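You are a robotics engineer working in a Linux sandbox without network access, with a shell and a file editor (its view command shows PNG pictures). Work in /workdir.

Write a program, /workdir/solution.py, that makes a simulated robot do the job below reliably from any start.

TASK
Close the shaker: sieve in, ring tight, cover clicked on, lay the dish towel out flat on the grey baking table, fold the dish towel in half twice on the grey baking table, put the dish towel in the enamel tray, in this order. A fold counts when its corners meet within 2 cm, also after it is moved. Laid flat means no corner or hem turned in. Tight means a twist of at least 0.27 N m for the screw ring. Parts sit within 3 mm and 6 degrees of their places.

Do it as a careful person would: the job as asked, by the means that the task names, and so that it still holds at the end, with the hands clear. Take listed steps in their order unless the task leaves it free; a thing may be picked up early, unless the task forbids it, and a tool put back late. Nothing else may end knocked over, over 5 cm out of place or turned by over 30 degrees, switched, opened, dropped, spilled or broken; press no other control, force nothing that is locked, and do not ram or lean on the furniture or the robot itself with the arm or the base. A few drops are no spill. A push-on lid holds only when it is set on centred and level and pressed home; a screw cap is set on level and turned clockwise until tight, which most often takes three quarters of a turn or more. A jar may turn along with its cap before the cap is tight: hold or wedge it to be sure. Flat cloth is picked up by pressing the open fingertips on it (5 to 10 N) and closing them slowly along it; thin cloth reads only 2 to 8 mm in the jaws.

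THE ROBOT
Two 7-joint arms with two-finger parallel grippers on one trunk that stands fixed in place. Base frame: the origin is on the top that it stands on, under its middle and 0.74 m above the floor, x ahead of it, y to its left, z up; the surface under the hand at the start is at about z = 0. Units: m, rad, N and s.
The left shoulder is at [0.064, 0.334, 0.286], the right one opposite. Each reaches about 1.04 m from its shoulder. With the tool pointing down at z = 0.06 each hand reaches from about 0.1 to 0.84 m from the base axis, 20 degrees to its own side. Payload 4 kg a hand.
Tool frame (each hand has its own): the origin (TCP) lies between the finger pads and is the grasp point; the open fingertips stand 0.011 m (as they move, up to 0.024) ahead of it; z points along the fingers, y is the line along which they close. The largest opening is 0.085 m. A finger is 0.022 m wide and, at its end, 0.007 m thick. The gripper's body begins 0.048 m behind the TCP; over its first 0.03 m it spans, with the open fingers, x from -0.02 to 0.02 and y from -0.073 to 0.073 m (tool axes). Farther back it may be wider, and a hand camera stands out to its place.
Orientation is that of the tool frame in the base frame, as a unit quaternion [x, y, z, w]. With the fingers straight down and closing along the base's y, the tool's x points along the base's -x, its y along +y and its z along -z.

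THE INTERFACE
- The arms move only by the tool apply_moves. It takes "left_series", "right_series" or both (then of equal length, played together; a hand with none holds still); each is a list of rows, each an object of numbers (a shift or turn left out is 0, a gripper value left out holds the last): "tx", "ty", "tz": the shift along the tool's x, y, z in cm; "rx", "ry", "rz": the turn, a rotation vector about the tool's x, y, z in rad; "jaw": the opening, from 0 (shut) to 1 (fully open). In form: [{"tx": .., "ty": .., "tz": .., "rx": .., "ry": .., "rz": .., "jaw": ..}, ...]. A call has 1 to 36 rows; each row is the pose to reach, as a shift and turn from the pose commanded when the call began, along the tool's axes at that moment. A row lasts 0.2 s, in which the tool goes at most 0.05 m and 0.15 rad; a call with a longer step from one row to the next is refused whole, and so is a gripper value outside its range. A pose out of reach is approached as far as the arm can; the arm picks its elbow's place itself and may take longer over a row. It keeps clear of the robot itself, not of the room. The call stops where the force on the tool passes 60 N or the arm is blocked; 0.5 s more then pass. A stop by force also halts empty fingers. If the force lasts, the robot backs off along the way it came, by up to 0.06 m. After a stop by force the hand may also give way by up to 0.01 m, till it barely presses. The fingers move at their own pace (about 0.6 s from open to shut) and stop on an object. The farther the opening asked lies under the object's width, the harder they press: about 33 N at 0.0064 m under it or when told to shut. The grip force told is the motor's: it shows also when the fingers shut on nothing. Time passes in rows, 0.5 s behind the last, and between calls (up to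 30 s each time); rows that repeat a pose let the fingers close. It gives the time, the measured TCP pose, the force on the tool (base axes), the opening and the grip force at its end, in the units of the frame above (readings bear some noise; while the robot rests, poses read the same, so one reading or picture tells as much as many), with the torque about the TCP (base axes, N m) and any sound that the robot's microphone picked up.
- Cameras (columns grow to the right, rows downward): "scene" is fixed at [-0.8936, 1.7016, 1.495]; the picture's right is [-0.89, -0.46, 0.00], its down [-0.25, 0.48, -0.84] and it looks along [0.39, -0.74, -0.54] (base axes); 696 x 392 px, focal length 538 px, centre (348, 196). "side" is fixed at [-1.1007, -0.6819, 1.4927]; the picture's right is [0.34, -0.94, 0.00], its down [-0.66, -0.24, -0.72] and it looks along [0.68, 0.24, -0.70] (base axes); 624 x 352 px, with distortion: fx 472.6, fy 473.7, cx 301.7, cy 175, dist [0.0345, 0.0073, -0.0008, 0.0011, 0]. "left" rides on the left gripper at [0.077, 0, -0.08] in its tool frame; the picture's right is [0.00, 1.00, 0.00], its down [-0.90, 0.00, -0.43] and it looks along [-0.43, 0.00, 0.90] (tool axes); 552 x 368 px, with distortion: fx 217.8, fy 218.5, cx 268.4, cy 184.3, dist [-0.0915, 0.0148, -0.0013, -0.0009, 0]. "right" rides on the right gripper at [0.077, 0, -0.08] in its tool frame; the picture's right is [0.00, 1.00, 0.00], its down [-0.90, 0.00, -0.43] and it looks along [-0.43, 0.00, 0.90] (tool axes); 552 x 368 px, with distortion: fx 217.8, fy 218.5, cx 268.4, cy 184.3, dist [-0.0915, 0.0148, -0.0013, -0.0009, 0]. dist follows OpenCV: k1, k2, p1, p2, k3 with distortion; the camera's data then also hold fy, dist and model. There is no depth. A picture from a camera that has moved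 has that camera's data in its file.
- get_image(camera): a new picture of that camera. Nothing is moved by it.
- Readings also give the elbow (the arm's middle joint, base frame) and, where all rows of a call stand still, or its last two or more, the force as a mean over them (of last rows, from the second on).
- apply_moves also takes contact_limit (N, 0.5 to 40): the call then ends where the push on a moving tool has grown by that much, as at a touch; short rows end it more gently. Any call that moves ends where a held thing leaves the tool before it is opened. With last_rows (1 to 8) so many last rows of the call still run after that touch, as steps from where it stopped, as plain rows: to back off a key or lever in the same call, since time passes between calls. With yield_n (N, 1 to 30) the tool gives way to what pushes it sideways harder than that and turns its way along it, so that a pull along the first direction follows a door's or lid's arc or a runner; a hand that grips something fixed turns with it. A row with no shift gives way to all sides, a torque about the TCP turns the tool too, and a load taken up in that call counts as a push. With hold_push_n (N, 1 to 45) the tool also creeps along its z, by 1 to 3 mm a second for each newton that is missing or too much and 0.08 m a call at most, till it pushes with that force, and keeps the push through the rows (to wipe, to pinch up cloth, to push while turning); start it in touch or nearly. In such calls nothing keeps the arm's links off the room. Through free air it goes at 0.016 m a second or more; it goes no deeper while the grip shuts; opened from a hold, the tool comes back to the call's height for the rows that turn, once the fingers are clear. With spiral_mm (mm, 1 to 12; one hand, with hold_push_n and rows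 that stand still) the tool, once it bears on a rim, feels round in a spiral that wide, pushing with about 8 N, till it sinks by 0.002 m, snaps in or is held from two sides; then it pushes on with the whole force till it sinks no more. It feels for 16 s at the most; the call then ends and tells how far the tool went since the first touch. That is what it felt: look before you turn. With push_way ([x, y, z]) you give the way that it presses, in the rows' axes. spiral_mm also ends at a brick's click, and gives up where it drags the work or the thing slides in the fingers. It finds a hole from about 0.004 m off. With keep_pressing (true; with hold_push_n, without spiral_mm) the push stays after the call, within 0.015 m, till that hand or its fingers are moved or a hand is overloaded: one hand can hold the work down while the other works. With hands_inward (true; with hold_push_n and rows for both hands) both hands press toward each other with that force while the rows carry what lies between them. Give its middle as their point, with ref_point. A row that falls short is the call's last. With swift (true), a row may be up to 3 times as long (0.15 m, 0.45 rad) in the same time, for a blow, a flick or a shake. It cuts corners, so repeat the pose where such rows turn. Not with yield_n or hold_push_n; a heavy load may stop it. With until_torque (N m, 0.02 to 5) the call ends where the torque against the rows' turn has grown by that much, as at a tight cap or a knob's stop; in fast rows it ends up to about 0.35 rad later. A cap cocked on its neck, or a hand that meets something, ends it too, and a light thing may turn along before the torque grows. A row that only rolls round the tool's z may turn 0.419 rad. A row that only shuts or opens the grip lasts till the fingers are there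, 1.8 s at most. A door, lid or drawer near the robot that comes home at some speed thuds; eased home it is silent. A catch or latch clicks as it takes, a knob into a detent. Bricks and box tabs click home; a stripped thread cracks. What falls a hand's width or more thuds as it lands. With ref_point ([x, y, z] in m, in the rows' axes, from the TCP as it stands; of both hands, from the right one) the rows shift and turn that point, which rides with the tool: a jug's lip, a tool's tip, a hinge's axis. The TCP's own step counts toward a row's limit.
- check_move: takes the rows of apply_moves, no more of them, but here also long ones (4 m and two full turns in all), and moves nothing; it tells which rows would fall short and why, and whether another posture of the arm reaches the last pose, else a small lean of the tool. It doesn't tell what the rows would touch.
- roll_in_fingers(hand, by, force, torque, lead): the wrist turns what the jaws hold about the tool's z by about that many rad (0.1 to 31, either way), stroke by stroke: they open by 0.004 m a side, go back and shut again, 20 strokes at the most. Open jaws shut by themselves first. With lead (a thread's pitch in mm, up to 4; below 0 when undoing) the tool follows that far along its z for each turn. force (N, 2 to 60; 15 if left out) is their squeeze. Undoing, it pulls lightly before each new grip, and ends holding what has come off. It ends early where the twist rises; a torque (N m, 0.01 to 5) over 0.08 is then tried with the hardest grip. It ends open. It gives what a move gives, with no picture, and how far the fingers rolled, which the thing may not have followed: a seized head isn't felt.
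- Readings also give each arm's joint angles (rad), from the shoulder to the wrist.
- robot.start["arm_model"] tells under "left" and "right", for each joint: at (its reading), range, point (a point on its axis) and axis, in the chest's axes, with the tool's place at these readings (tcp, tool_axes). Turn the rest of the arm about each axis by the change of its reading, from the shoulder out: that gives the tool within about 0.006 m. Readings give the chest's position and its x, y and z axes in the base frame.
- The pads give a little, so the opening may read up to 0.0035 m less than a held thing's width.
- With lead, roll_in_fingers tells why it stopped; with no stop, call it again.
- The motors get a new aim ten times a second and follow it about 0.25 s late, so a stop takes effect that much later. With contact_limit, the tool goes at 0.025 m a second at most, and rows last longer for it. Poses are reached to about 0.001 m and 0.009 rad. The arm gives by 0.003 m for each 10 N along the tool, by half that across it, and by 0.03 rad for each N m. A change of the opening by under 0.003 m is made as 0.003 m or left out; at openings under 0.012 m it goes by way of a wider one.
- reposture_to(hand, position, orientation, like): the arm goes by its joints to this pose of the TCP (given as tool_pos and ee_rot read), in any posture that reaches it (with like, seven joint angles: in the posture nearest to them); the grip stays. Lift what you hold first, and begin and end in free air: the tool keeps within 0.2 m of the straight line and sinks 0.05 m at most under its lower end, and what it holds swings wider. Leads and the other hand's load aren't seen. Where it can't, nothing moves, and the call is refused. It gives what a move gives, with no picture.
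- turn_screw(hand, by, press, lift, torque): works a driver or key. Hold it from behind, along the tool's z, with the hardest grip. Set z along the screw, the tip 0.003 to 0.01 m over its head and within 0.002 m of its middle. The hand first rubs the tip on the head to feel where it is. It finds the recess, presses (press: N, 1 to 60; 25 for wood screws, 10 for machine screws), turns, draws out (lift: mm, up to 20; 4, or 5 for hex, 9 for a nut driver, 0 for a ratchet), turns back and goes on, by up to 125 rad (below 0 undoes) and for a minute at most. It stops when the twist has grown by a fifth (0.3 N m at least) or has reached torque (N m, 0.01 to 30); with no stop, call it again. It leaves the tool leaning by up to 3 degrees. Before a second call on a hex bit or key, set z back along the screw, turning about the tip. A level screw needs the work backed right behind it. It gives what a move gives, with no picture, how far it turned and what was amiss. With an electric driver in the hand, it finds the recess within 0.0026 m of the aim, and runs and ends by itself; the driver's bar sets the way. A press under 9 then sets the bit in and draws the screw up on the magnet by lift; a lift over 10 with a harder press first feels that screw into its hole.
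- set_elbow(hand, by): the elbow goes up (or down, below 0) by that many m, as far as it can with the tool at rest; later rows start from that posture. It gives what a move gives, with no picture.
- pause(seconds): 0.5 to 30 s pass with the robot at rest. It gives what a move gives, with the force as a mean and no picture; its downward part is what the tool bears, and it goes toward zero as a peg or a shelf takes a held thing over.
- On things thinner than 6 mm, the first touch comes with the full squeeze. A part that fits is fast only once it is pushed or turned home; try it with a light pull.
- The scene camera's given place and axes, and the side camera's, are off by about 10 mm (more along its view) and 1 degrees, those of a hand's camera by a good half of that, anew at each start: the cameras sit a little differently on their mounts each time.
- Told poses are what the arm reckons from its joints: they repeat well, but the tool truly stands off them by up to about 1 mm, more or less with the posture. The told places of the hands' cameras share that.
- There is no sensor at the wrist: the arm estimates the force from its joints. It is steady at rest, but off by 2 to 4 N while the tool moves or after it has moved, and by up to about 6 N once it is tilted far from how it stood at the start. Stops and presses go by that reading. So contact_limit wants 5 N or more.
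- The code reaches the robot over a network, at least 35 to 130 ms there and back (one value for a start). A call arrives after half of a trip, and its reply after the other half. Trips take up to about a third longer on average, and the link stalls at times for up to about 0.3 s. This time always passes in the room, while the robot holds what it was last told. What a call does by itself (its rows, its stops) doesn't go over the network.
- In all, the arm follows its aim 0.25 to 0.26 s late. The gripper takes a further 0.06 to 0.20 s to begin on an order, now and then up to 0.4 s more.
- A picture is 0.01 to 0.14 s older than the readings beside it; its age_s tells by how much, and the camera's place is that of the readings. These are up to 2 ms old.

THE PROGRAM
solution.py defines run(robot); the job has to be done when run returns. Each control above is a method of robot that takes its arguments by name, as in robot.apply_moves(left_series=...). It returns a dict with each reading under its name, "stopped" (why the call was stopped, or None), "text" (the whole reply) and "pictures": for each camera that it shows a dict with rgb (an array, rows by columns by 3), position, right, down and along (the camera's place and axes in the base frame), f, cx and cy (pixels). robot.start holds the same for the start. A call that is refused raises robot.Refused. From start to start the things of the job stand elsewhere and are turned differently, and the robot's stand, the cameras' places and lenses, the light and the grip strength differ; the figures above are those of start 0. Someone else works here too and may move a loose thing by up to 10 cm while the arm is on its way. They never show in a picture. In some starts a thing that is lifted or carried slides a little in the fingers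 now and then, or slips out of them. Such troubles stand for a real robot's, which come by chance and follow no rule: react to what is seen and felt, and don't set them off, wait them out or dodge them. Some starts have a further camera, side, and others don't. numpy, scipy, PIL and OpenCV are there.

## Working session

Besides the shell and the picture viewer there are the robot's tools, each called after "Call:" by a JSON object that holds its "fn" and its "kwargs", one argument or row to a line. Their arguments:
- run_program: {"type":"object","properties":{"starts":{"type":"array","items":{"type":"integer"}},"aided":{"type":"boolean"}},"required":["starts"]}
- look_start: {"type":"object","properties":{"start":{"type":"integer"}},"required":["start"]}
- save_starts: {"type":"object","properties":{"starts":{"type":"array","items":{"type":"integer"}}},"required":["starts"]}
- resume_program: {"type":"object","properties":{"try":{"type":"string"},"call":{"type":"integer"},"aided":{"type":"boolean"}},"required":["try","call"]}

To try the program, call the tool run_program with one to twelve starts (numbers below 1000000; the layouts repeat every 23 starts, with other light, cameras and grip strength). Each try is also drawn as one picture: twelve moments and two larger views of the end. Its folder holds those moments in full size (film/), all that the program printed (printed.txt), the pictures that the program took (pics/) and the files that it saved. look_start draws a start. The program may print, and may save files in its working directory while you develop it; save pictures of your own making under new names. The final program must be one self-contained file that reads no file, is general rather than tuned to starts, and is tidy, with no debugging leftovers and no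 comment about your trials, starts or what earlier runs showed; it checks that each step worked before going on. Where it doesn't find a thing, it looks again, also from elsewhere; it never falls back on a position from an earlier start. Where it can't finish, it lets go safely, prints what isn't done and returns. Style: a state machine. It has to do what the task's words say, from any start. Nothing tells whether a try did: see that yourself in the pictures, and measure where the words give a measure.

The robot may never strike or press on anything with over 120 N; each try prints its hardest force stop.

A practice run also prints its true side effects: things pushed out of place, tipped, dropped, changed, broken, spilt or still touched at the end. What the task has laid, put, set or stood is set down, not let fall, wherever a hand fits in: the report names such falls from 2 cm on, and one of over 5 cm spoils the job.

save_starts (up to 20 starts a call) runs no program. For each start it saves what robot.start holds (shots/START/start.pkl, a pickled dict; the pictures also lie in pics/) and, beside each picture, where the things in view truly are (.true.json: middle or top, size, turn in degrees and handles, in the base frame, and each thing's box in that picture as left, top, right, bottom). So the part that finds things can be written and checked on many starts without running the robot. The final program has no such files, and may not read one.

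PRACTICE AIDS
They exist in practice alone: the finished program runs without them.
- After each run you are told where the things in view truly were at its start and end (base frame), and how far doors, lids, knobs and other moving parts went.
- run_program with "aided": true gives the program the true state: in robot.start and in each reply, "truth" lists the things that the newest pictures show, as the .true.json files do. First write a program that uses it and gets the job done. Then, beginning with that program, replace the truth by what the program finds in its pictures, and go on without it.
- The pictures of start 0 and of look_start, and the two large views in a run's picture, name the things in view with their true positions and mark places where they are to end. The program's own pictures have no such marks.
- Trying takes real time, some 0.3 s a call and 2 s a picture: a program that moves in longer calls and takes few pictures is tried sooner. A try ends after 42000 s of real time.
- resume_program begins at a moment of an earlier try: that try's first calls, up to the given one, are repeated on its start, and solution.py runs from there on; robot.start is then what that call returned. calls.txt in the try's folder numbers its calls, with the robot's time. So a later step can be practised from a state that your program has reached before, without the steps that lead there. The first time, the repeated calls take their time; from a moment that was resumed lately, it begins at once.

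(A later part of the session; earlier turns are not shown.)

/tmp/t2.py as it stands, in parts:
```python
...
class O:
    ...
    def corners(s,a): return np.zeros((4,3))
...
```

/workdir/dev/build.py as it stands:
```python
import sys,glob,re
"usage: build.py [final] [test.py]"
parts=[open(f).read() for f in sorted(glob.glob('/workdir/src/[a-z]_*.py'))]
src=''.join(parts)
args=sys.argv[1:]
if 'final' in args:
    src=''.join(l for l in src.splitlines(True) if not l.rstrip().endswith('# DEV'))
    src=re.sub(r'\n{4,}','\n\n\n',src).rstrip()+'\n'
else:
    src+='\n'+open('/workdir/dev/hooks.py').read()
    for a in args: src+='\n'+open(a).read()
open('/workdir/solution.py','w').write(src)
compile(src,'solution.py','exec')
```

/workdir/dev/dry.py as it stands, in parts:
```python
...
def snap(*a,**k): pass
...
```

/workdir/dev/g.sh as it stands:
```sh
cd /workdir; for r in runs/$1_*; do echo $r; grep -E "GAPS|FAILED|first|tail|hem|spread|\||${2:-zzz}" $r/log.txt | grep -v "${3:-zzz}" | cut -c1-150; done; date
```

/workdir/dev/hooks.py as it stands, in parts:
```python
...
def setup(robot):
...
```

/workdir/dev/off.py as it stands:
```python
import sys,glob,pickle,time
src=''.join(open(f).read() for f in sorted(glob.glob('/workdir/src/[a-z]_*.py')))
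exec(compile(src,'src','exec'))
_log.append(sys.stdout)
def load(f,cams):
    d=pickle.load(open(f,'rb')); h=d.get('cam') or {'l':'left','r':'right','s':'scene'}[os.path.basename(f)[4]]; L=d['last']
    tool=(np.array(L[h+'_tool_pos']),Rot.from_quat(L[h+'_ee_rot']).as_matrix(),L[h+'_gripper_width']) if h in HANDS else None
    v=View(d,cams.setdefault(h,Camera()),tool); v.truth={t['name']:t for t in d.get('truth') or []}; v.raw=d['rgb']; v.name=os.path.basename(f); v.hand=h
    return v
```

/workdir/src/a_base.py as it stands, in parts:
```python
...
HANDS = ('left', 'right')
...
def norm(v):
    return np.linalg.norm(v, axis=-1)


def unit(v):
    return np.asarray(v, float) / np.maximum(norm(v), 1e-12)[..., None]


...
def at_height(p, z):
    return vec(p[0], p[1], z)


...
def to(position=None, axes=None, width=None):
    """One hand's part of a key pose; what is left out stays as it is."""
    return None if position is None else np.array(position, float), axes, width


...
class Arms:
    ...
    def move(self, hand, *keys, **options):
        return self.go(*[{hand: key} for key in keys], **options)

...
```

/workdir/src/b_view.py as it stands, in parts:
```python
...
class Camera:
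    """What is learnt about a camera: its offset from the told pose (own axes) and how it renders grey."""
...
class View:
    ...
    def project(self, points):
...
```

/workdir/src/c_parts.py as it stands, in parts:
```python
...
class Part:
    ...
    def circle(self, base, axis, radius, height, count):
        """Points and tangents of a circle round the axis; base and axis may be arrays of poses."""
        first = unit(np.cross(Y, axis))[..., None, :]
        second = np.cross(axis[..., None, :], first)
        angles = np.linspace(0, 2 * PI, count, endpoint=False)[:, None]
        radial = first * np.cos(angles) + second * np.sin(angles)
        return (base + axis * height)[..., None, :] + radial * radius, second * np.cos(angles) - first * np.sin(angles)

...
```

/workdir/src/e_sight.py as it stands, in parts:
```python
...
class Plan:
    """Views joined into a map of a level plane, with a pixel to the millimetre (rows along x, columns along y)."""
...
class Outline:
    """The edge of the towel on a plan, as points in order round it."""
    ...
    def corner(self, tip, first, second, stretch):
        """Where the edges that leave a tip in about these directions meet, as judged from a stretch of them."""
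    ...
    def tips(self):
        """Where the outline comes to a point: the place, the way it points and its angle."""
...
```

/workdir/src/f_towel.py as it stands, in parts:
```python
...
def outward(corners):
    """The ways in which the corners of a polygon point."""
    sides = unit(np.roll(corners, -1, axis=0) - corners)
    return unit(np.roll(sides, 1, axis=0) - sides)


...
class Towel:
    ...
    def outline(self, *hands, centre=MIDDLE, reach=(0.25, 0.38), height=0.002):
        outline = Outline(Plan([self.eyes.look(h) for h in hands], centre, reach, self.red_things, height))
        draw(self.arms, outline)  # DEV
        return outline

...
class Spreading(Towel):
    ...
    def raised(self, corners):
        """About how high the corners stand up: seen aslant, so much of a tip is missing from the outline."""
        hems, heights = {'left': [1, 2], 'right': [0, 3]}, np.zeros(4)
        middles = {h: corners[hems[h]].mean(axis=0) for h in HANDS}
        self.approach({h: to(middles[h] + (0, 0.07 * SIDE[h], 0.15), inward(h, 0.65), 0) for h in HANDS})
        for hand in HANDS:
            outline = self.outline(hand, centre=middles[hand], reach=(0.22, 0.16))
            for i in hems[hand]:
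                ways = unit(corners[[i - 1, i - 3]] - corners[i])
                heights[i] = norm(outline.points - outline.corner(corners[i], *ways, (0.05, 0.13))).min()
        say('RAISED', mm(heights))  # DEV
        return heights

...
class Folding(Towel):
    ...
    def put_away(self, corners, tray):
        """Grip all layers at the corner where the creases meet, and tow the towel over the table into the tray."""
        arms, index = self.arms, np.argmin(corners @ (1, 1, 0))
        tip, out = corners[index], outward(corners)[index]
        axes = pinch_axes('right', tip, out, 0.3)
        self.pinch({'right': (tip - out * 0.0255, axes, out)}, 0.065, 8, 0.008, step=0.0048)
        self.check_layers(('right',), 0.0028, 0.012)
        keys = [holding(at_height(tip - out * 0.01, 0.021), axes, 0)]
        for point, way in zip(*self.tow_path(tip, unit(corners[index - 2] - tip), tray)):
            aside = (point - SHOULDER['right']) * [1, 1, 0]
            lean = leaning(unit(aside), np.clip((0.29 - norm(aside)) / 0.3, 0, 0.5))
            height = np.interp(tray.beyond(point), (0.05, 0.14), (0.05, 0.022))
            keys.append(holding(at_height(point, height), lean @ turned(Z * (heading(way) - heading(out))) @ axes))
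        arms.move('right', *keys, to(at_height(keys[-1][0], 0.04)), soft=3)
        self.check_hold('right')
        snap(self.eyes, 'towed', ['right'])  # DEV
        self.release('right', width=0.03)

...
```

```bash
cd /workdir; sh dev/g.sh 060 "STATE|RECT|TRAY|INSIDE|RAISED|w0.00[1-9]"
```

```text
runs/060_start6
GAPS survey (300 -250 2) (317 239 1) (659 228 4) (638 -261 21) 01:489 32:489 03:338 12:342 02:597 13:594 1.0
RECT [[642, -264], [664, 229], [322, 234], [306, -250]] sides [493, 342, 485, 336] bulge 5 skew 6 blunt [2, 6, 0, 1]
GAPS survey (300 -250 2) (317 239 1) (659 228 4) (638 -261 21) 01:489 32:489 03:338 12:342 02:597 13:594 1.0
GAPS survey (300 -250 2) (317 239 1) (659 228 4) (638 -261 21) 01:489 32:489 03:338 12:342 02:597 13:594 1.0
RAISED [13, 8, 1, 6]
GAPS iron (302 -251 2) (317 239 1) (659 228 4) (647 -262 11) 01:490 32:490 03:345 12:342 02:597 13:600 1.0
GAPS ironed (302 -251 2) (317 239 1) (659 228 4) (640 -261 17) 01:490 32:489 03:338 12:342 02:597 13:595 1.0
STATE inspect call 14 t 450.6
GAPS survey (302 -251 2) (317 239 1) (659 228 4) (640 -261 17) 01:490 32:489 03:338 12:342 02:597 13:595 1.0
RECT [[643, -261], [664, 229], [321, 234], [307, -251]] sides [490, 343, 486, 336] bulge 5 skew 7 blunt [0, 5, 0, 2]
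STATE inspect corners call 18 t 456.2
GAPS survey (302 -251 2) (317 239 1) (659 228 4) (640 -261 17) 01:490 32:489 03:338 12:342 02:597 13:595 1.0
GAPS survey (302 -251 2) (317 239 1) (659 228 4) (640 -261 17) 01:490 32:489 03:338 12:342 02:597 13:595 1.0
RAISED [9, 7, 0, 6]
RECT [[645, -262], [659, 228], [319, 236], [303, -253]] sides [491, 340, 489, 342] bulge 8 skew 3 blunt [2, 2, 2, 6]
STATE first fold call 21 t 459.0
25 apply t=474.2(56) l [0.6472, -0.0173, 0.0271] F[-2.5, -1.5, 9.6] w0.0022 g42 r [0.3392, -0.0083, 0.0256] F[-0.9, 0.5, 9.9] w0.0030 g10
GAPS shut (301 -231 2) (321 218 1) (663 206 4) (641 -246 17) 01:449 32:452 03:340 12:342 02:567 13:563 0.93
28 apply t=478.2(21) l [0.6092, -0.1853, 0.2745] F[-2.0, -1.1, -1.3] w0.0022 g42 r [0.3009, -0.1835, 0.28] F[2.2, 1.0, 0.5] w0.0022 g9
GAPS apex (269 -182 30) (275 -173 26) (615 -176 21) (597 -215 27) 01:11 32:43 03:329 12:340 02:346 13:324 0.06
31 apply t=481.9(19) l [0.6099, 0.1422, 0.0319] F[-0.7, -2.3, 1.9] w0.0022 g41 r [0.3011, 0.1432, 0.0303] F[2.3, 0.4, 1.4] w0.0022 g9
GAPS landed (271 -98 4) (273 -96 1) (616 -98 3) (611 -100 21) 01:4 32:18 03:340 12:343 02:345 13:338 0.5
STATE inspect half call 34 t 484.3
GAPS survey (271 -98 4) (273 -96 1) (616 -98 3) (611 -100 21) 01:4 32:18 03:340 12:343 02:345 13:338 0.51
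RECT [[272, -100], [616, -102], [622, 142], [274, 143]] sides [344, 244, 348, 243] bulge 8 skew 5 blunt [8, 5, 1, 3]
STATE second fold call 38 t 488.5
42 apply t=501.1(23) l [0.4491, 0.1254, 0.0256] F[-1.2, -4.9, 9.9] w0.0041 g25 r [0.4457, -0.082, 0.0267] F[0.5, 1.8, 9.4] w0.0044 g25
GAPS shut (307 -99 3) (308 -97 1) (584 -101 2) (579 -100 21) 01:3 32:19 03:272 12:276 02:277 13:271 0.42
45 apply t=506.6(33) l [0.3135, 0.1766, 0.2015] F[2.2, 0.8, 1.1] w0.0041 g24 r [0.5186, 0.1969, 0.1978] F[2.3, -0.6, -2.6] w0.0037 g41
GAPS apex (537 192 38) (531 192 37) (530 193 34) (525 235 47) 01:6 32:44 03:45 12:3 02:8 13:44 0.07
48 apply t=510.0(24) l [0.3396, -0.0702, 0.0303] F[2.5, 1.1, 1.2] w0.0037 g41 r [0.5463, -0.0496, 0.0326] F[0.0, 0.5, 2.4] w0.0037 g41
GAPS landed (553 91 2) (547 100 1) (547 105 5) (545 98 25) 01:10 32:21 03:25 12:6 02:15 13:24 0.24
STATE find tray call 51 t 512.8
TRAY [0.134, -0.656, 0.0] 20 0.7551
STATE inspect quarter call 53 t 517.0
GAPS survey (550 92 3) (544 101 1) (544 106 5) (543 101 23) 01:11 32:18 03:23 12:6 02:15 13:22 0.26
RECT [[320, -82], [565, -58], [549, 103], [306, 83]] sides [245, 162, 244, 165] bulge 6 skew 0 blunt [5, 5, 5, 1]
STATE put away call 56 t 522.3
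59 apply t=530.1(21) r [0.3351, -0.0649, 0.0257] F[0.6, 1.3, 7.7] w0.0037 g41
GAPS shut (530 80 2) (523 89 1) (522 94 5) (520 87 22) 01:11 32:18 03:23 12:6 02:16 13:21 0.24
61 apply t=536.8(50) r [0.0649, -0.7504, 0.0417] F[1.9, 1.1, 2.2] w0.0033 g41
GAPS towed (251 -594 9) (238 -588 5) (226 -582 11) (227 -587 26) 01:14 32:15 03:30 12:14 02:27 13:23 0.24
STATE inspect tray call 64 t 540.2
GAPS survey (255 -590 8) (242 -584 6) (231 -578 11) (232 -583 26) 01:14 32:15 03:30 12:13 02:27 13:22 0.26
TRAY [0.134, -0.656, 0.0] 20 0.662
RECT [[28, -776], [273, -738], [253, -574], [6, -627]] sides [248, 165, 253, 151] bulge 15 skew 14 blunt [2, 9, 19, 4]
INSIDE -0.0019 True
TRAY [0.134, -0.656, 0.0] 20 0.662
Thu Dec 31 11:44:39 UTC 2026
```

```bash
cd /workdir/runs/060_start6; ls *.png | tr '\n' ' '; python3 - <<'E'
import cv2,numpy as np,glob
def L(f,s=1):
    im=cv2.imread(glob.glob(f)[0]); return np.clip(cv2.resize(im,None,fx=s,fy=s)*1.4,0,255).astype(np.uint8)
fs=['p006r.png','p037l.png','p055l.png','p060rshut.png','p062rtowed.png','p066r.png']
ims=[L(f) for f in fs]
cv2.imwrite('/tmp/m.png',np.vstack([np.hstack(ims[i:i+2]) for i in (0,2,4)]))
E
tail -22 log.txt | cut -c1-200
```

```text
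film.png p002l.png p003map.png p003r.png p005l.png p005map.png p006map.png p006r.png p012riron.png p014rironed.png p017l.png p018map.png p018r.png p020l.png p020map.png p021map.png p021r.png p026lshut.png p027rshut.png p029lapex.png p030rapex.png p032rlanded.png p037l.png p038map.png p038r.png p043lshut.png p044rshut.png p046lapex.png p047rapex.png p049rlanded.png p053r.png p055l.png p056map.png p056r.png p060rshut.png p062rtowed.png p066map.png p066r.png 54 apply t=522.3(6) l [0.4905, 0.1795, 0.2797] F[0.0, -1.9, -0.2] w0.0851 g0 r [0.4911, -0.181, 0.281] F[1.3, 0.7, -1.0] w0.0851 g0
55 pic p055l
56 pic p056r
GAPS survey (550 92 3) (544 101 1) (544 106 5) (543 101 23) 01:11 32:18 03:23 12:6 02:15 13:22 0.26
RECT [[320, -82], [565, -58], [549, 103], [306, 83]] sides [245, 162, 244, 165] bulge 6 skew 0 blunt [5, 5, 5, 1]
STATE put away call 56 t 522.3
57 apply t=526.1(4) r [0.3369, -0.0623, 0.0843] F[1.3, -0.1, -1.6] w0.0651 g0
58 apply t=527.1(2) r [0.3356, -0.0636, 0.0234] F[0.7, -0.1, 1.1] w0.0651 g0
59 apply t=530.1(21) r [0.3351, -0.0649, 0.0257] F[0.6, 1.3, 7.7] w0.0037 g41
GAPS shut (530 80 2) (523 89 1) (522 94 5) (520 87 22) 01:11 32:18 03:23 12:6 02:16 13:21 0.24
61 apply t=536.8(50) r [0.0649, -0.7504, 0.0417] F[1.9, 1.1, 2.2] w0.0033 g41
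GAPS towed (251 -594 9) (238 -588 5) (226 -582 11) (227 -587 26) 01:14 32:15 03:30 12:14 02:27 13:23 0.24
63 apply t=538.4(12) r [0.0644, -0.7494, 0.0406] F[1.9, -0.6, -0.2] w0.0303 g0
64 apply t=540.2(8) r [0.0643, -0.7507, 0.0995] F[1.0, 1.3, -0.6] w0.0303 g0
STATE inspect tray call 64 t 540.2
65 apply t=542.6(3) r [0.2005, -0.6292, 0.3109] F[1.5, 1.0, -1.3] w0.0851 g0
66 pic p066r
GAPS survey (255 -590 8) (242 -584 6) (231 -578 11) (232 -583 26) 01:14 32:15 03:30 12:13 02:27 13:22 0.26
TRAY [0.134, -0.656, 0.0] 20 0.662
RECT [[28, -776], [273, -738], [253, -574], [6, -627]] sides [248, 165, 253, 151] bulge 15 skew 14 blunt [2, 9, 19, 4]
INSIDE -0.0019 True
TRAY [0.134, -0.656, 0.0] 20 0.662
```

View /tmp/m.png

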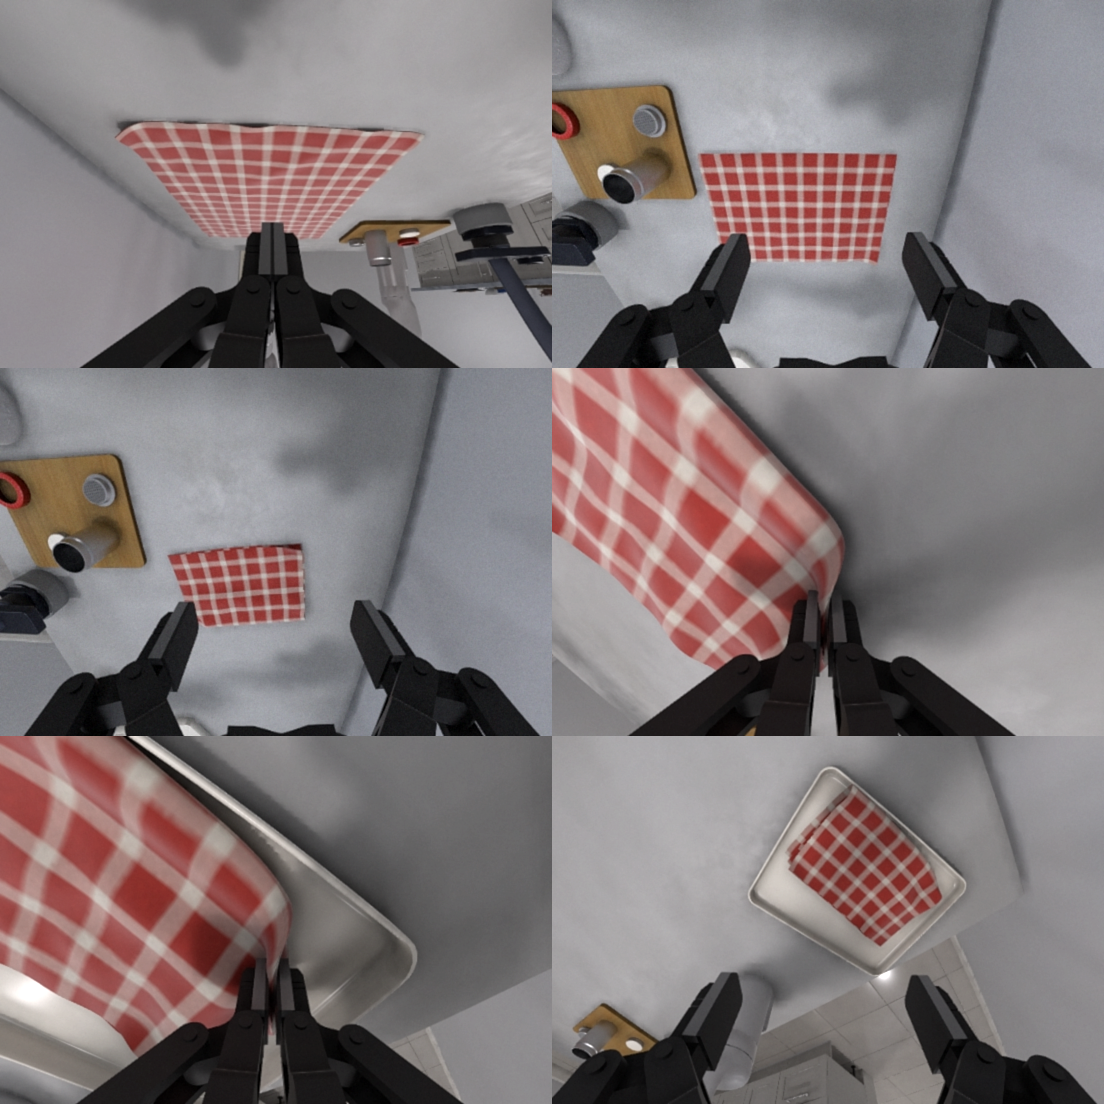

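```bash
cd /workdir; ls runs | tail -28 | tr '\n' ' '; for r in 042 044 045 046 047 048; do echo "== $r"; grep -E "GAPS|FAIL|Error" runs/${r}_*/log.txt | cut -c1-150 | tail -9; sed -n '/^def run(robot)/,$p' runs/${r}_*/solution.py | tail -32 | cut -c1-220; done
```

```text
037_start0 038_start0 039_start0 040_start0 041_start0 042_start0 043_start0 044_start0 045_start0 046_start0 047_start3 047_start6 048_start3 048_start6 049_start3 049_start6 050_start3 051_start3 052_start3 053_start3 054_start3 055_start3 056_start3 057_start3 057_start6 058_start6 059_start6 060_start6 == 042
GAPS after1 (642 -231 1) (643 211 1) (302 225 1) (305 -218 12) 01:442 32:443 03:337 12:341 02:568 13:546 0.91
FAILED a pose was out of reach
def run(robot):
    arms=Arms(robot); eyes=Eyes(arms)
    try:
        fold1(arms,eyes); fold2(arms,eyes)
    except Failed as e: say('FAILED',e)
== 044
GAPS after2 (594 -7 2) (590 2 1) (321 6 1) (332 5 13) 01:9 32:16 03:262 12:269 02:273 13:258 0.4
GAPS apex2 (554 190 36) (547 186 36) (553 184 33) (554 152 49) 01:8 32:35 03:40 12:7 02:6 13:37 0.06
GAPS end2 (570 95 4) (565 94 3) (570 97 1) (561 62 1) 01:5 32:36 03:34 12:6 02:3 13:32 0.24
FAILED a pose was out of reach
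def run(robot):
    arms=Arms(robot); eyes=Eyes(arms)
    try:
        fold2(arms,eyes,-82,0.65,(0.46,-0.06,0)); carry(arms,eyes,-82)
    except Failed as e: say('FAILED',e)
== 045
GAPS before3 (570 95 4) (565 95 3) (570 97 1) (561 63 1) 01:5 32:35 03:33 12:5 02:3 13:32 0.26
GAPS after3 (556 89 5) (556 92 3) (562 94 1) (553 60 1) 01:3 32:35 03:29 12:6 02:8 13:32 0.25
GAPS mid (463 -300 5) (462 -297 3) (465 -292 1) (476 -326 1) 01:3 32:35 03:29 12:6 02:9 13:32 0.25
GAPS tray (276 -556 10) (277 -550 8) (287 -553 6) (293 -578 5) 01:6 32:25 03:28 12:10 02:12 13:32 0.26
GAPS top3 (277 -556 10) (278 -550 8) (287 -553 6) (293 -578 5) 01:6 32:25 03:27 12:9 02:11 13:31 0.26
def run(robot):
    arms=Arms(robot); eyes=Eyes(arms)
    try:
        arms.leave({'left':to((0.38,0.2,0.2),down(PI),OPEN),'right':to((0.46,-0.1,0.16),down(PI*1.1),OPEN)})
        carry(arms,eyes,-82)
    except Failed as e: say('FAILED',e)
== 046
GAPS a (627 -261 1) (637 233 1) (301 244 1) (291 -233 13) 01:494 32:477 03:337 12:336 02:601 13:580 1.0
GAPS p (627 -261 1) (637 233 1) (301 244 1) (286 -250 5) 01:494 32:494 03:341 12:336 02:601 13:597 1.0
GAPS f (627 -261 1) (637 233 1) (301 244 1) (286 -246 8) 01:494 32:490 03:341 12:336 02:601 13:593 1.0
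GAPS p (627 -261 1) (637 232 1) (300 244 1) (287 -252 9) 01:493 32:496 03:340 12:337 02:601 13:597 1.0
GAPS f (628 -261 1) (637 232 1) (300 244 1) (286 -249 7) 01:493 32:493 03:342 12:337 02:602 13:595 1.0
GAPS p (628 -261 1) (637 232 1) (299 243 1) (286 -254 7) 01:493 32:497 03:342 12:338 02:601 13:599 1.0
GAPS f (628 -261 1) (637 232 1) (299 243 1) (286 -250 7) 01:493 32:493 03:342 12:338 02:601 13:596 1.0
def run(robot):
    arms=Arms(robot); eyes=Eyes(arms)
    c=peek(eyes); c[:,2]=0; t=c[0]+c[2]-c[1]; out=unit(vec(-0.3,-1,0)); ax=down(heading(out)+PI*1.5); say(t)
    P=lambda s,z:to(touching(t+X*0.006+out*s,ax,0,z),ax,0)
    try:
        arms.go({'right':P(-0.04,0.08),'left':to((0.45,0.3,0.2))}); snap(eyes,'a',['right'])
        for T in (1,4,10):
            arms.move('right',P(-0.045,0.02),P(-0.04,0.003),P(-0.008,0.003),P(-0.008,0.0))
            arms.call('pause',seconds=T); snap(eyes,'p',['right'])
            arms.leave({'right':P(-0.008,0.05)}); snap(eyes,'f',['right'])
    except Failed as e: say('FAILED',e)
== 047
runs/047_start3/log.txt:GAPS hang (475 188 617) (427 275 136) (494 195 24) (521 232 340) 01:491 32:319 03:284 12:153 02:593 13:228 0.07
runs/047_start3/log.txt:GAPS survey (472 -342 41) (431 77 25) (478 104 1) (530 -153 12) 01:421 32:262 03:199 12:59 02:447 13:250 0.31
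runs/047_start3/log.txt:GAPS shut (473 -342 41) (436 92 11) (483 116 1) (531 -149 13) 01:436 32:269 03:203 12:53 02:459 13:259 0.31
runs/047_start3/log.txt:FAILED the left hand does not hold the towel
runs/047_start6/log.txt:GAPS survey (221 -309 1) (120 -196 1) (20 -173 2) (231 -275 44) 01:151 32:238 03:55 12:102 02:242 13:142 0.15
runs/047_start6/log.txt:GAPS shut (237 -318 7) (122 -198 1) (31 -178 5) (231 -290 3) 01:166 32:229 03:28 12:93 02:249 13:142 0.15
runs/047_start6/log.txt:GAPS hang (418 170 542) (529 259 110) (427 201 43) (483 260 368) 01:454 32:335 03:206 12:135 02:500 13:262 0.08
runs/047_start6/log.txt:GAPS survey (426 -374 1) (555 81 1) (418 153 1) (483 -136 4) 01:472 32:296 03:244 12:154 02:527 13:228 0.45
runs/047_start6/log.txt:FAILED a pose was out of reach
    t=thing(arms,'dish towel')
    for i,c in enumerate(t['own_corners'] if t else []):
        q=((np.array(c)-p.origin)*1000).astype(int); cv2.circle(im,(int(q[1]),int(q[0])),2,(255,0,255),-1)
    for tip in o.tips():
        q=((tip.place-p.origin)*1000).astype(int); r=(q+tip.out*30).astype(int); cv2.line(im,(int(q[1]),int(q[0])),(int(r[1]),int(r[0])),(255,255,255) if tip.angle<1.9 else (0,0,0),2)
    cv2.imwrite('p%03dmap.png'%arms.calls,im[::-1,::-1]); gaps(arms,'survey')
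def start_no(): return int(os.getcwd().split('start')[-1])
def setup(robot,cached=True):
    arms=Arms(robot); eyes=Eyes(arms); towel=Spreading(arms,eyes); f='/workdir/dev/state_%d.pkl'%start_no()
    if not os.path.exists(f):
        sh=Shaker(arms,eyes); sh.prepare()
        pickle.dump(({h:(c.mount,c.grey) for h,c in eyes.cameras.items()},sh.can,[RING.solid(*sh.loose[RING])] if RING in sh.loose else []),open(f,'wb'))
    cams,can,towel.red_things=pickle.load(open(f,'rb'))
    towel.board=Board(vec(0.135,0.16,0,0.1,0.125))
    for h in HANDS: eyes.cameras[h].mount,eyes.cameras[h].grey=cams[h]
    return arms,eyes,towel
def peek(eyes,hand='left'):
    eyes.arms.call('get_image',camera=hand); return corners(eyes.arms)
def mm(v): return np.round(np.array(v)*1000).astype(int).tolist()

def run(robot):
    arms,eyes,towel=setup(robot)
    try:
        eyes.look_from('right',vec(0.17,-0.63,0.26),down(0.8*PI))
        towel.take_posture()
        towel.untangle()
        for _ in range(2):
            o=towel.survey(); ends=o.long_hem(towel.clear)
            if not ends: break
            towel.spread(ends,o.centre)
        else: towel.survey()
    except Failed as e: say('FAILED',e)
== 048
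runs/048_start3/log.txt:GAPS survey (227 -292 1) (125 -169 1) (30 -140 3) (232 -243 26) 01:159 32:227 03:55 12:99 02:248 13:132 0.15
runs/048_start3/log.txt:GAPS shut (236 -282 1) (128 -169 1) (37 -150 4) (249 -231 16) 01:156 32:227 03:54 12:93 02:238 13:136 0.15
runs/048_start3/log.txt:FAILED the right hand would come too near the furniture
runs/048_start6/log.txt:GAPS survey (221 -309 1) (120 -196 1) (20 -173 2) (231 -275 44) 01:151 32:238 03:55 12:102 02:242 13:142 0.15
runs/048_start6/log.txt:GAPS shut (212 -292 1) (121 -198 1) (26 -177 3) (229 -280 2) 01:130 32:227 03:20 12:97 02:218 13:135 0.15
runs/048_start6/log.txt:FAILED the right hand would come too near the furniture
    t=thing(arms,'dish towel')
    for i,c in enumerate(t['own_corners'] if t else []):
        q=((np.array(c)-p.origin)*1000).astype(int); cv2.circle(im,(int(q[1]),int(q[0])),2,(255,0,255),-1)
    for tip in o.tips():
        q=((tip.place-p.origin)*1000).astype(int); r=(q+tip.out*30).astype(int); cv2.line(im,(int(q[1]),int(q[0])),(int(r[1]),int(r[0])),(255,255,255) if tip.angle<1.9 else (0,0,0),2)
    cv2.imwrite('p%03dmap.png'%arms.calls,im[::-1,::-1]); gaps(arms,'survey')
def start_no(): return int(os.getcwd().split('start')[-1])
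def setup(robot,cached=True):
    arms=Arms(robot); eyes=Eyes(arms); towel=Spreading(arms,eyes); f='/workdir/dev/state_%d.pkl'%start_no()
    if not os.path.exists(f):
        sh=Shaker(arms,eyes); sh.prepare()
        pickle.dump(({h:(c.mount,c.grey) for h,c in eyes.cameras.items()},sh.can,[RING.solid(*sh.loose[RING])] if RING in sh.loose else []),open(f,'wb'))
    cams,can,towel.red_things=pickle.load(open(f,'rb'))
    towel.board=Board(vec(0.135,0.16,0,0.1,0.125))
    for h in HANDS: eyes.cameras[h].mount,eyes.cameras[h].grey=cams[h]
    return arms,eyes,towel
def peek(eyes,hand='left'):
    eyes.arms.call('get_image',camera=hand); return corners(eyes.arms)
def mm(v): return np.round(np.array(v)*1000).astype(int).tolist()

def run(robot):
    arms,eyes,towel=setup(robot)
    try:
        eyes.look_from('right',vec(0.17,-0.63,0.26),down(0.8*PI))
        towel.take_posture()
        towel.untangle()
        for _ in range(2):
            o=towel.survey(); ends=o.long_hem(towel.clear)
            if not ends: break
            towel.spread(ends,o.centre)
        else: towel.survey()
    except Failed as e: say('FAILED',e)
```

```bash
cd /workdir; cat > /tmp/t6.py <<'E'
exec(open('/workdir/dev/off.py').read())
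cams={}; st=pickle.load(open('/workdir/dev/state_6.pkl','rb'))
for h in HANDS:
    cams[h]=Camera(); cams[h].mount,cams[h].grey=st[0][h]
c=np.array([[642, -264,0], [664, 229,0], [323, 234,0], [306, -250,0]])/1000
rows=[]
for fs in (('p005l','p006r'),('p020l','p021r')):
    V=dict(zip(HANDS,[load('/workdir/runs/060_start6/'+f+'.pkl',cams) for f in fs])); row=[]
    for i in range(4):
        v=V['left' if i in(1,2) else 'right']
        o=Outline(Plan([v],c[i],(0.16,0.16))); ways=unit(c[[i-1,i-3]]-c[i]); k=o.corner(c[i],*ways,(0.05,0.13))
        t=min(o.tips(),key=lambda t:norm(t.place-k)); out=outward(c)[i]
        print(i,np.round(k,3),'blunt %.1f'%(1000*norm(o.points-k).min()),'tip',np.round((t.place-k)*1000),round(t.angle,2))
        g=np.mgrid[-55:55:0.33,-55:55:0.33]; P=k+np.stack([g[0],g[1],g[0]*0],-1)/1000
        px=v.project(P).astype(np.float32); im=cv2.remap(v.raw[:,:,::-1].copy(),px[...,0],px[...,1],cv2.INTER_CUBIC); im=np.clip(im*1.5,0,255).astype(np.uint8)
        for q in ((o.points-k)*3030+167).astype(int):
            if 0<=q[0]<334 and 0<=q[1]<334: im[q[0],q[1]]=(0,255,0)
        cv2.circle(im,(167,167),3,(255,0,0),-1); row.append(im)
    rows.append(np.hstack(row))
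cv2.imwrite('/tmp/m.png',np.vstack(rows))
E
python3 /tmp/t6.py
```

```text
0 [ 0.645 -0.266  0.   ] blunt 12.8 tip [11. 25.  0.] 1.95
1 [0.666 0.228 0.   ] blunt 7.2 tip [-6. -4.  0.] 1.85
2 [0.32  0.233 0.   ] blunt 0.9 tip [-2. -2.  0.] 1.76
3 [ 0.301 -0.251  0.   ] blunt 6.4 tip [ 7. -0.  0.] 1.98
0 [ 0.645 -0.265  0.   ] blunt 10.5 tip [ 8. 19.  0.] 1.95
1 [0.666 0.23  0.   ] blunt 8.0 tip [-6. -6.  0.] 1.87
2 [0.32  0.233 0.   ] blunt 0.6 tip [-3. -0.  0.] 1.74
3 [ 0.303 -0.253  0.   ] blunt 5.6 tip [6. 1. 0.] 2.0
```

View /tmp/m.png

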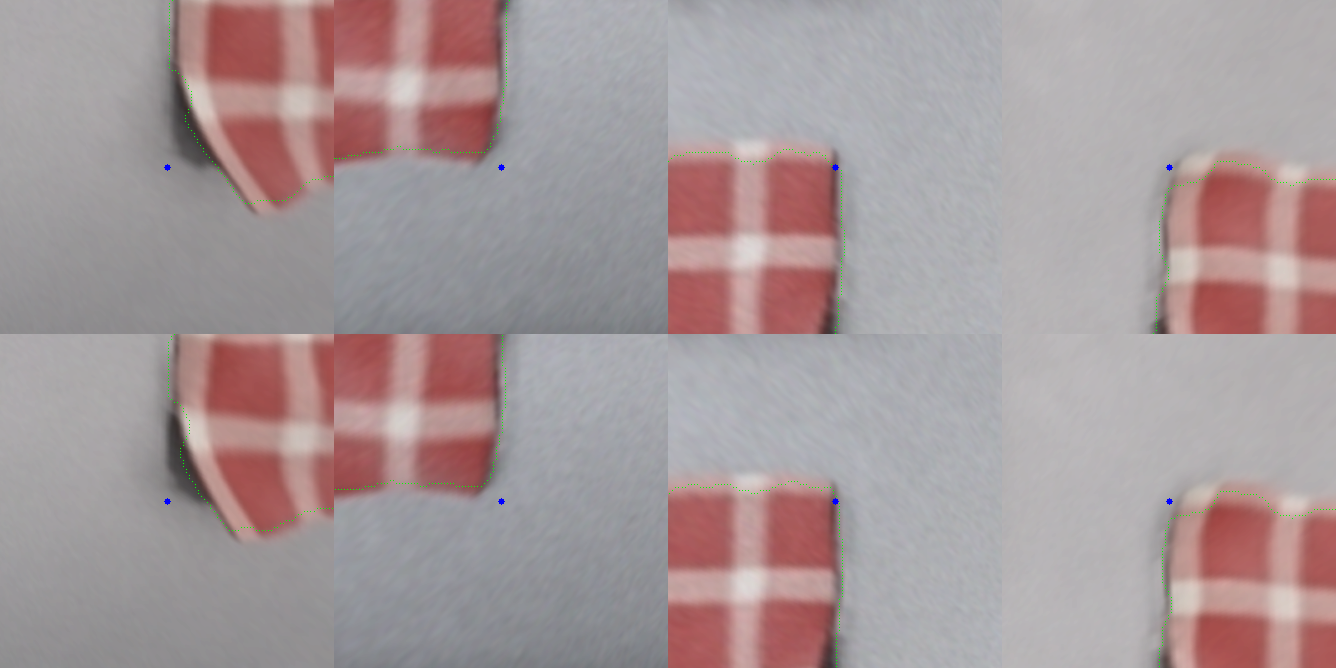

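```bash
cd /workdir; python3 - <<'E'
p='/workdir/src/f_towel.py'; s=open(p).read()
s=s.replace('''"""About how high the corners stand up: seen aslant, so much of a tip is missing from the outline."""''','''"""About how high the corners stand up: seen aslant, a tip seems to lie that far from where the edges meet."""''')
s=s.replace('''                ways = unit(corners[[i - 1, i - 3]] - corners[i])
                heights[i] = norm(outline.points - outline.corner(corners[i], *ways, (0.05, 0.13))).min()
''','''                corner = outline.corner(corners[i], *unit(corners[[i - 1, i - 3]] - corners[i]), (0.05, 0.13))
                near = [tip for tip in outline.tips() if norm(tip.place - corner) < 0.045]
                heights[i] = abs(min(near, key=lambda tip: tip.angle).place - corner)[1] if near else 0.03
''')
s=s.replace('''        arms.move('right', *keys, to(at_height(keys[-1][0], 0.04)), soft=3)
''','''        for part in (keys[:3], keys[3:5], keys[5:7], keys[7:9]): arms.move('right', *part, soft=3); snap(self.eyes, 'tow', ['right', 'scene'])  # DEV
        keys = keys[9:]  # DEV
        arms.move('right', *keys, to(at_height(keys[-1][0], 0.04)), soft=3)
''')
open(p,'w').write(s)
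E
cat > dev/t.py <<'E'
def run(robot):
    job=setup(robot); job.until=job.arms.reading['time']+230
    job.stop=('untangle',); job.run('inspect')
E
python3 dev/build.py dev/t.py
```

```text
(no output)
```

Call:
{"fn": "resume_program", "kwargs": {
  "try": "058_start6",
  "call": 254,
  "aided": true
}}

```text
start 6: the program ran to its end; ended at 467 s after 24 calls; force stops 0; side effects: none; picture: runs/061_start6/film.png
truly, at the start (base frame, m): sieve top middle [0.216, 0.207, 0.022], turned -63.0 degrees; screw ring middle [0.049, 0.214, 0.02], turned 28.0 degrees; dust cover middle [0.107, 0.112, 0.019], turned 44.0 degrees; dish towel middle [0.157, -0.206, 0.027], its own corners [[0.221, -0.309, 0.001], [0.12, -0.196, 0.001], [0.02, -0.173, 0.002], [0.231, -0.275, 0.044]], 15% lying open; grey baking table top [0.33, -0.23, 0.0], turned 90.0 degrees; towel tray top [0.133, -0.656, 0.004], turned -70.0 degrees; enamel tray middle [0.133, -0.656, 0.014], turned -70.0 degrees; shaker can middle [0.195, 0.125, 0.055], turned -90.0 degrees
truly, at the end (base frame, m): sieve top middle [0.216, 0.207, 0.022], turned -63.0 degrees; screw ring middle [0.049, 0.214, 0.02], turned 28.0 degrees; dust cover middle [0.107, 0.112, 0.019], turned 44.0 degrees; dish towel middle [0.507, -0.162, 0.01], its own corners [[0.493, -0.272, 0.005], [0.371, 0.006, 0.001], [0.433, 0.041, 0.002], [0.453, -0.313, 0.001]], 35% lying open; grey baking table top [0.33, -0.23, 0.0], turned 90.0 degrees; towel tray top [0.133, -0.656, 0.004], turned -70.0 degrees; shaker can middle [0.195, 0.125, 0.055], turned -90.0 degrees
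truly, parts that move: pink mailer left lid wing turns from 90 (shut) to 0 (open) degrees: 0 at the start, 0 to 0 on the way, 0 at the end; pink mailer back wall turns from 90 (shut) to 0 (open) degrees: -0 at the start, -0 to -0 on the way, -0 at the end; pink mailer right outer wall turns from 90 (shut) to 0 (open) degrees: -0 at the start, -0 to -0 on the way, -0 at the end
spread: stopped in row 18 (left hand): the held thing left the tool; the commanded pose is now the measured one
```

```bash
cd /workdir; sh dev/g.sh 061 "STATE|RECT|TRAY|INSIDE|RAISED|w0.00[1-9]"
```

```text
runs/061_start6
STATE inspect call 0 t 433.9
GAPS survey (300 -250 2) (317 239 1) (659 228 4) (638 -261 21) 01:489 32:489 03:338 12:342 02:597 13:594 1.0
RECT [[642, -264], [664, 229], [322, 234], [307, -250]] sides [493, 342, 485, 336] bulge 5 skew 6 blunt [2, 6, 0, 1]
STATE inspect corners call 3 t 434.8
GAPS survey (300 -250 2) (317 239 1) (659 228 4) (638 -261 21) 01:489 32:489 03:338 12:342 02:597 13:594 1.0
GAPS survey (300 -250 2) (317 239 1) (659 228 4) (638 -261 21) 01:489 32:489 03:338 12:342 02:597 13:594 1.0
RAISED [25, 4, 0, 3]
STATE spread call 6 t 437.7
spread -1.0 {'left': -1.5398234958073185, 'right': 1.6135784901602896}
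10 apply t=445.3(14) l [0.6599, 0.2107, 0.0251] F[-0.2, -4.9, 8.1] w0.0015 g13 r [0.6365, -0.2512, 0.0251] F[-1.8, 4.9, 7.1] w0.0019 g8
GAPS shut (314 -255 2) (329 234 1) (651 217 3) (636 -252 22) 01:489 32:469 03:322 12:322 02:579 13:575 0.99
13 apply t=446.4(6) l [0.6587, 0.2146, 0.0444] F[-0.6, -2.0, -0.3] w0.0011 g11 r [0.635, -0.2557, 0.0441] F[-0.1, 0.7, -0.4] w0.0019 g9
14 apply t=450.8(28) l [0.5409, 0.2372, 0.3354] F[-1.1, -2.2, 1.3] w0.0000 g0 r [0.5407, -0.2369, 0.3352] F[0.6, 0.7, -1.7] w0.0019 g8
    | stopped in row 18 (left hand): the held thing left the tool; the commanded pose is now the measured one
FAILED spread stopped in row 18 (left hand): the held thing left the tool; the commanded pose is now the measured one
15 apply t=452.1(7) l [0.5408, 0.2372, 0.3352] F[-1.0, -2.3, 1.2] w0.0400 g0 r [0.5406, -0.237, 0.3352] F[1.8, 1.0, -1.3] w0.0019 g8
17 apply t=457.1(16) r [0.4699, -0.2803, 0.09] F[0.6, 0.0, -0.9] w0.0019 g8
18 apply t=458.2(8) r [0.4702, -0.2798, 0.0404] F[0.5, 0.3, 0.6] w0.0019 g8
STATE inspect call 20 t 460.7
GAPS survey (493 -272 5) (371 6 1) (433 41 2) (453 -313 1) 01:303 32:354 03:57 12:71 02:318 13:329 0.35
RECT [[639, -367], [481, 58], [378, 36], [443, -365]] sides [454, 106, 406, 196] bulge 65 skew 55 blunt [37, 14, 27, 56]
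hem [0.602, -0.36, 0.0] [0.374, 0.003, 0.0] len 0.429 straight 0.28 bare 0.31 blunt 0.00 -> 0.07
STATE untangle call 24 t 466.6
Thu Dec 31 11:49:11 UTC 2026
```

```bash
cd /workdir/runs/061_start6; python3 - <<'E'
import cv2,numpy as np,glob
def L(f):
    im=cv2.imread(f)[130:330,130:410]; return np.clip(cv2.resize(im,None,fx=2.4,fy=2.4,interpolation=cv2.INTER_CUBIC)*1.7,0,255).astype(np.uint8)
cv2.imwrite('/tmp/m.png',np.hstack([L(f) for f in sorted(glob.glob('*shut.png'))]))
E
sed -n 10,22p log.txt | cut -c1-200; cat /tmp/p.py; cd /workdir; python3 /tmp/p.py | tail -70
```

```text
GAPS survey (300 -250 2) (317 239 1) (659 228 4) (638 -261 21) 01:489 32:489 03:338 12:342 02:597 13:594 1.0
6 pic p006r
GAPS survey (300 -250 2) (317 239 1) (659 228 4) (638 -261 21) 01:489 32:489 03:338 12:342 02:597 13:594 1.0
RAISED [25, 4, 0, 3]
STATE spread call 6 t 437.7
spread -1.0 {'left': -1.5398234958073185, 'right': 1.6135784901602896}
7 apply t=440.8(4) l [0.6001, 0.2142, 0.0858] F[-0.2, -2.9, 1.2] w0.0381 g0 r [0.6002, -0.2558, 0.0853] F[1.3, 1.6, -1.5] w0.0381 g0
8 apply t=442.1(1) l [0.659, 0.2151, 0.0851] F[-0.3, -3.2, 1.6] w0.0381 g0 r [0.6347, -0.256, 0.0845] F[1.4, 0.7, -0.1] w0.0381 g0
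9 apply t=443.1(2) l [0.6589, 0.2144, 0.0265] F[0.4, 0.0, -0.3] w0.0381 g0 r [0.6357, -0.2564, 0.0258] F[1.8, 1.0, -0.2] w0.0381 g0
10 apply t=445.3(14) l [0.6599, 0.2107, 0.0251] F[-0.2, -4.9, 8.1] w0.0015 g13 r [0.6365, -0.2512, 0.0251] F[-1.8, 4.9, 7.1] w0.0019 g8
GAPS shut (314 -255 2) (329 234 1) (651 217 3) (636 -252 22) 01:489 32:469 03:322 12:322 02:579 13:575 0.99
13 apply t=446.4(6) l [0.6587, 0.2146, 0.0444] F[-0.6, -2.0, -0.3] w0.0011 g11 r [0.635, -0.2557, 0.0441] F[-0.1, 0.7, -0.4] w0.0019 g9
14 apply t=450.8(28) l [0.5409, 0.2372, 0.3354] F[-1.1, -2.2, 1.3] w0.0000 g0 r [0.5407, -0.2369, 0.3352] F[0.6, 0.7, -1.7] w0.0019 g8
import re,glob,numpy as np
for f in sorted(glob.glob('runs/0[45]*/log.txt')):
    n=int(f[5:8])
    if n<49: continue
    L=open(f).read().split('\n'); prev=None; last=None
    for i,l in enumerate(L):
        if ' apply ' in l: last=l
        if l.startswith('GAPS') and 'unseen' not in l:
            c=np.array([[int(v) for v in m] for m in re.findall(r'\((-?\d+) (-?\d+) (-?\d+)\)',l)])
            if l.startswith('GAPS shut') and prev is not None:
                nxt=next((x for x in L[i+1:] if ' apply ' in x and re.search(r', 0\.[1-9]\d*\] F',x) and 'w0.085' not in x),'')
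                for h,p,F,w,g in re.findall(r'([lr]) (\[.*?\]) F(\[.*?\]) w([\d.]+) g(\d+)',last):
                    p=np.array(eval(p))*1000; k=np.argmin(np.linalg.norm((c-p)[:,:2],axis=1))
                    w2=re.search(h+r' \[.*?\] F\[.*?\] w([\d.]+)',nxt)
                    print(f[5:15],last.split()[0],h,'hand',p.round().astype(int),'Fz',eval(F)[2],'w',w,'g',g,'| corner',k,'before',prev[k]-p.round().astype(int)*[1,1,0],'after',c[k]-p.round().astype(int)*[1,1,0],'then',w2 and w2.group(1))
            prev=c
049_start3 13 r hand [ 261 -207   30] Fz 7.9 w 0.0029 g 45 | corner 3 before [-29 -36  26] after [-15 -27  15] then 0.0022
049_start3 22 l hand [411  30  26] Fz 5.6 w 0.0000 g 36 | corner 2 before [ 5 12  1] after [13 25  1] then 0.0032
049_start3 28 l hand [407  18  26] Fz 5.8 w 0.0032 g 17 | corner 2 before [17 37  1] after [-4  2  6] then 0.0032
049_start3 39 r hand [469 -55  25] Fz 6.2 w 0.0022 g 21 | corner 0 before [ -4 -17   1] after [0 1 1] then 0.0014
049_start3 50 l hand [507 142  25] Fz 6.2 w 0.0014 g 38 | corner 2 before [-7 12  8] after [ 7  3 13] then 0.0014
049_start3 65 l hand [289 282  28] Fz 6.6 w 0.0000 g 6 | corner 2 before [ 9  6 23] after [10 -8  3] then 0.0022
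049_start3 65 r hand [526 -85  25] Fz 7.1 w 0.0014 g 38 | corner 3 before [13 -7  6] after [ 1 -3  7] then 0.0014
049_start3 72 l hand [286 269  27] Fz 6.2 w 0.0025 g 8 | corner 2 before [13  5  3] after [ 6 18 10] then 0.0022
049_start3 88 l hand [516 256  25] Fz 7.7 w 0.0022 g 45 | corner 1 before [10 14  1] after [ 5 -1  1] then 0.0022
049_start3 88 r hand [ 589 -201   25] Fz 7.8 w 0.0014 g 29 | corner 0 before [ 15 -12   1] after [3 2 2] then 0.0014
049_start6 13 r hand [ 260 -283   27] Fz 5.4 w 0.0030 g 15 | corner 3 before [-29   8  44] after [-30   3   7] then 0.0022
049_start6 22 l hand [540  92  25] Fz 5.9 w 0.0019 g 21 | corner 2 before [ 4 15  1] after [0 1 1] then 0.0019
049_start6 33 r hand [ 466 -168   25] Fz 6.8 w 0.0022 g 16 | corner 0 before [  2 -19   1] after [-1  0  1] then 0.0022
049_start6 48 l hand [493  82  25] Fz 7.6 w 0.0019 g 39 | corner 1 before [12  4  1] after [ 0 -1  1] then 0.0015
049_start6 48 r hand [ 261 -286   27] Fz 6.0 w 0.0022 g 42 | corner 0 before [ 16 -17   1] after [13 -2 14] then 0.0019
053_start3 5 l hand [278 228  28] Fz 9.9 w 0.0014 g 15 | corner 1 before [ 3  0 21] after [ 4  2 16] then 0.0014
053_start3 5 r hand [ 255 -222   27] Fz 8.6 w 0.0014 g 16 | corner 0 before [ 12 -14  19] after [ 6 -1 13] then 0.0014
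056_start3 6 l hand [669 233  27] Fz 7.1 w 0.0011 g 44 | corner 1 before [2 9 4] after [-2 -2  8] then 0.0011
056_start3 6 r hand [ 657 -233   26] Fz 3.6 w 0.0014 g 44 | corner 0 before [  6 -12  15] after [-2 -3 19] then 0.0014
057_start3 11 r hand [ 264 -206   29] Fz 9.3 w 0.0029 g 12 | corner 3 before [-32 -37  26] after [-16 -24  15] then 0.0029
057_start3 20 l hand [388  37  25] Fz 4.7 w 0.0022 g 18 | corner 2 before [-9  5  1] after [ 1 -3  2] then 0.0014
057_start3 31 r hand [ 467 -164   25] Fz 6.0 w 0.0000 g 35 | corner 0 before [ -2 -16   1] after [1 2 0] then 0.0025
057_start3 37 r hand [ 467 -150   24] Fz 7.5 w 0.0032 g 6 | corner 0 before [  1 -12   0] after [-1  2  1] then 0.0025
057_start3 54 l hand [638 257  27] Fz 4.6 w 0.0011 g 45 | corner 2 before [-8 10  1] after [-7 -3  2] then 0.0000
057_start3 54 r hand [ 682 -198   26] Fz 6.2 w 0.0022 g 33 | corner 3 before [-97  -3   3] after [-73 -10   6] then 0.0022
057_start3 69 l hand [569 156  25] Fz 5.5 w 0.0022 g 13 | corner 2 before [-5 10  1] after [ 6  1 13] then 0.0022
057_start3 69 r hand [ 426 -286   26] Fz 9.3 w 0.0025 g 44 | corner 3 before [ 30 -18   1] after [ 29 -18   1] then 0.0025
057_start3 86 l hand [616 188  25] Fz 7.4 w 0.0022 g 45 | corner 1 before [10  7  1] after [ 2 -7  1] then 0.0022
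057_start3 86 r hand [ 562 -275   25] Fz 6.1 w 0.0022 g 36 | corner 0 before [  9 -16  12] after [ 1  1 14] then 0.0014
057_start6 11 r hand [ 226 -297   27] Fz 7.4 w 0.0011 g 1 | corner 0 before [ -5 -12   1] after [0 1 1] then 0.0000
057_start6 29 r hand [ 255 -296   27] Fz 7.6 w 0.0022 g 27 | corner 3 before [-28  10   3] after [-27   8   5] then None
057_start6 38 l hand [408  40  26] Fz 8.9 w 0.0022 g 24 | corner 2 before [75  2  1] after [58 15  6] then None
057_start6 49 r hand [ 446 -121   25] Fz 6.4 w 0.0022 g 10 | corner 0 before [  7 -15   9] after [-3  1  1] then 0.0019
057_start6 67 r hand [ 636 -349   26] Fz 8.0 w 0.0000 g 33 | corner 0 before [-12  -3   1] after [-8  2  0] then 0.0400
057_start6 82 l hand [618 171  26] Fz 6.8 w 0.0000 g 5 | corner 2 before [-11   8   5] after [ 2 -3  2] then 0.0019
057_start6 90 l hand [630 166  26] Fz 7.8 w 0.0052 g 6 | corner 2 before [-10   2   2] after [ 5  4 38] then 0.0019
057_start6 99 r hand [464 -92  26] Fz 9.5 w 0.0022 g 14 | corner 0 before [-16  -8   4] after [-1  3  5] then None
057_start6 110 l hand [493 153  25] Fz 6.1 w 0.0030 g 14 | corner 2 before [-2 17 16] after [ 7  4 35] then 0.0022
057_start6 128 l hand [660 195  28] Fz 9.9 w 0.0019 g 41 | corner 2 before [-16 108  25] after [-11 107  16] then 0.0019
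057_start6 128 r hand [ 666 -271   28] Fz 9.3 w 0.0033 g 41 | corner 0 before [ -1 -12  19] after [ 0 -1 19] then 0.0019
057_start6 145 l hand [508 295  25] Fz 5.2 w 0.0019 g 20 | corner 2 before [-6 11  4] after [ 1 -2  9] then 0.0019
057_start6 145 r hand [ 442 -154   26] Fz 6.8 w 0.0022 g 28 | corner 3 before [16 14  2] after [11 11  0] then 0.0022
057_start6 162 l hand [625 201  25] Fz 6.2 w 0.0185 g 0 | corner 1 before [11  9  1] after [6 5 1] then 0.0015
057_start6 162 r hand [ 606 -264   25] Fz 10.6 w 0.0181 g 0 | corner 0 before [ 10 -10   1] after [ 5 -3  1] then 0.0022
057_start6 175 l hand [634 200  25] Fz 7.8 w 0.0019 g 14 | corner 1 before [ 4 12  1] after [-2 -1  7] then 0.0015
057_start6 175 r hand [ 607 -264   25] Fz 6.3 w 0.0022 g 17 | corner 0 before [ 10 -11   1] after [2 3 1] then 0.0022
058_start6 33 l hand [645 184  25] Fz 6.8 w 0.0015 g 23 | corner 1 before [ 4 15  8] after [-4  3  7] then 0.0015
058_start6 33 r hand [ 658 -277   25] Fz 8.4 w 0.0019 g 14 | corner 0 before [  3 -15   1] after [-3 -1  1] then 0.0019
058_start6 73 l hand [646 -24  27] Fz 10.9 w 0.0022 g 42 | corner 2 before [ 13 249   4] after [ 20 222   4] then 0.0022
058_start6 73 r hand [336  -9  26] Fz 10.1 w 0.0022 g 41 | corner 0 before [ -38 -241    1] after [ -35 -221    1] then 0.0022
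058_start6 89 l hand [452 256  26] Fz 10.7 w 0.0052 g 28 | corner 2 before [ 167 -216    2] after [ 134 -213    1] then 0.0037
058_start6 89 r hand [451  49  27] Fz 9.4 w 0.0044 g 42 | corner 3 before [162 -17  23] after [130 -10  23] then 0.0044
```

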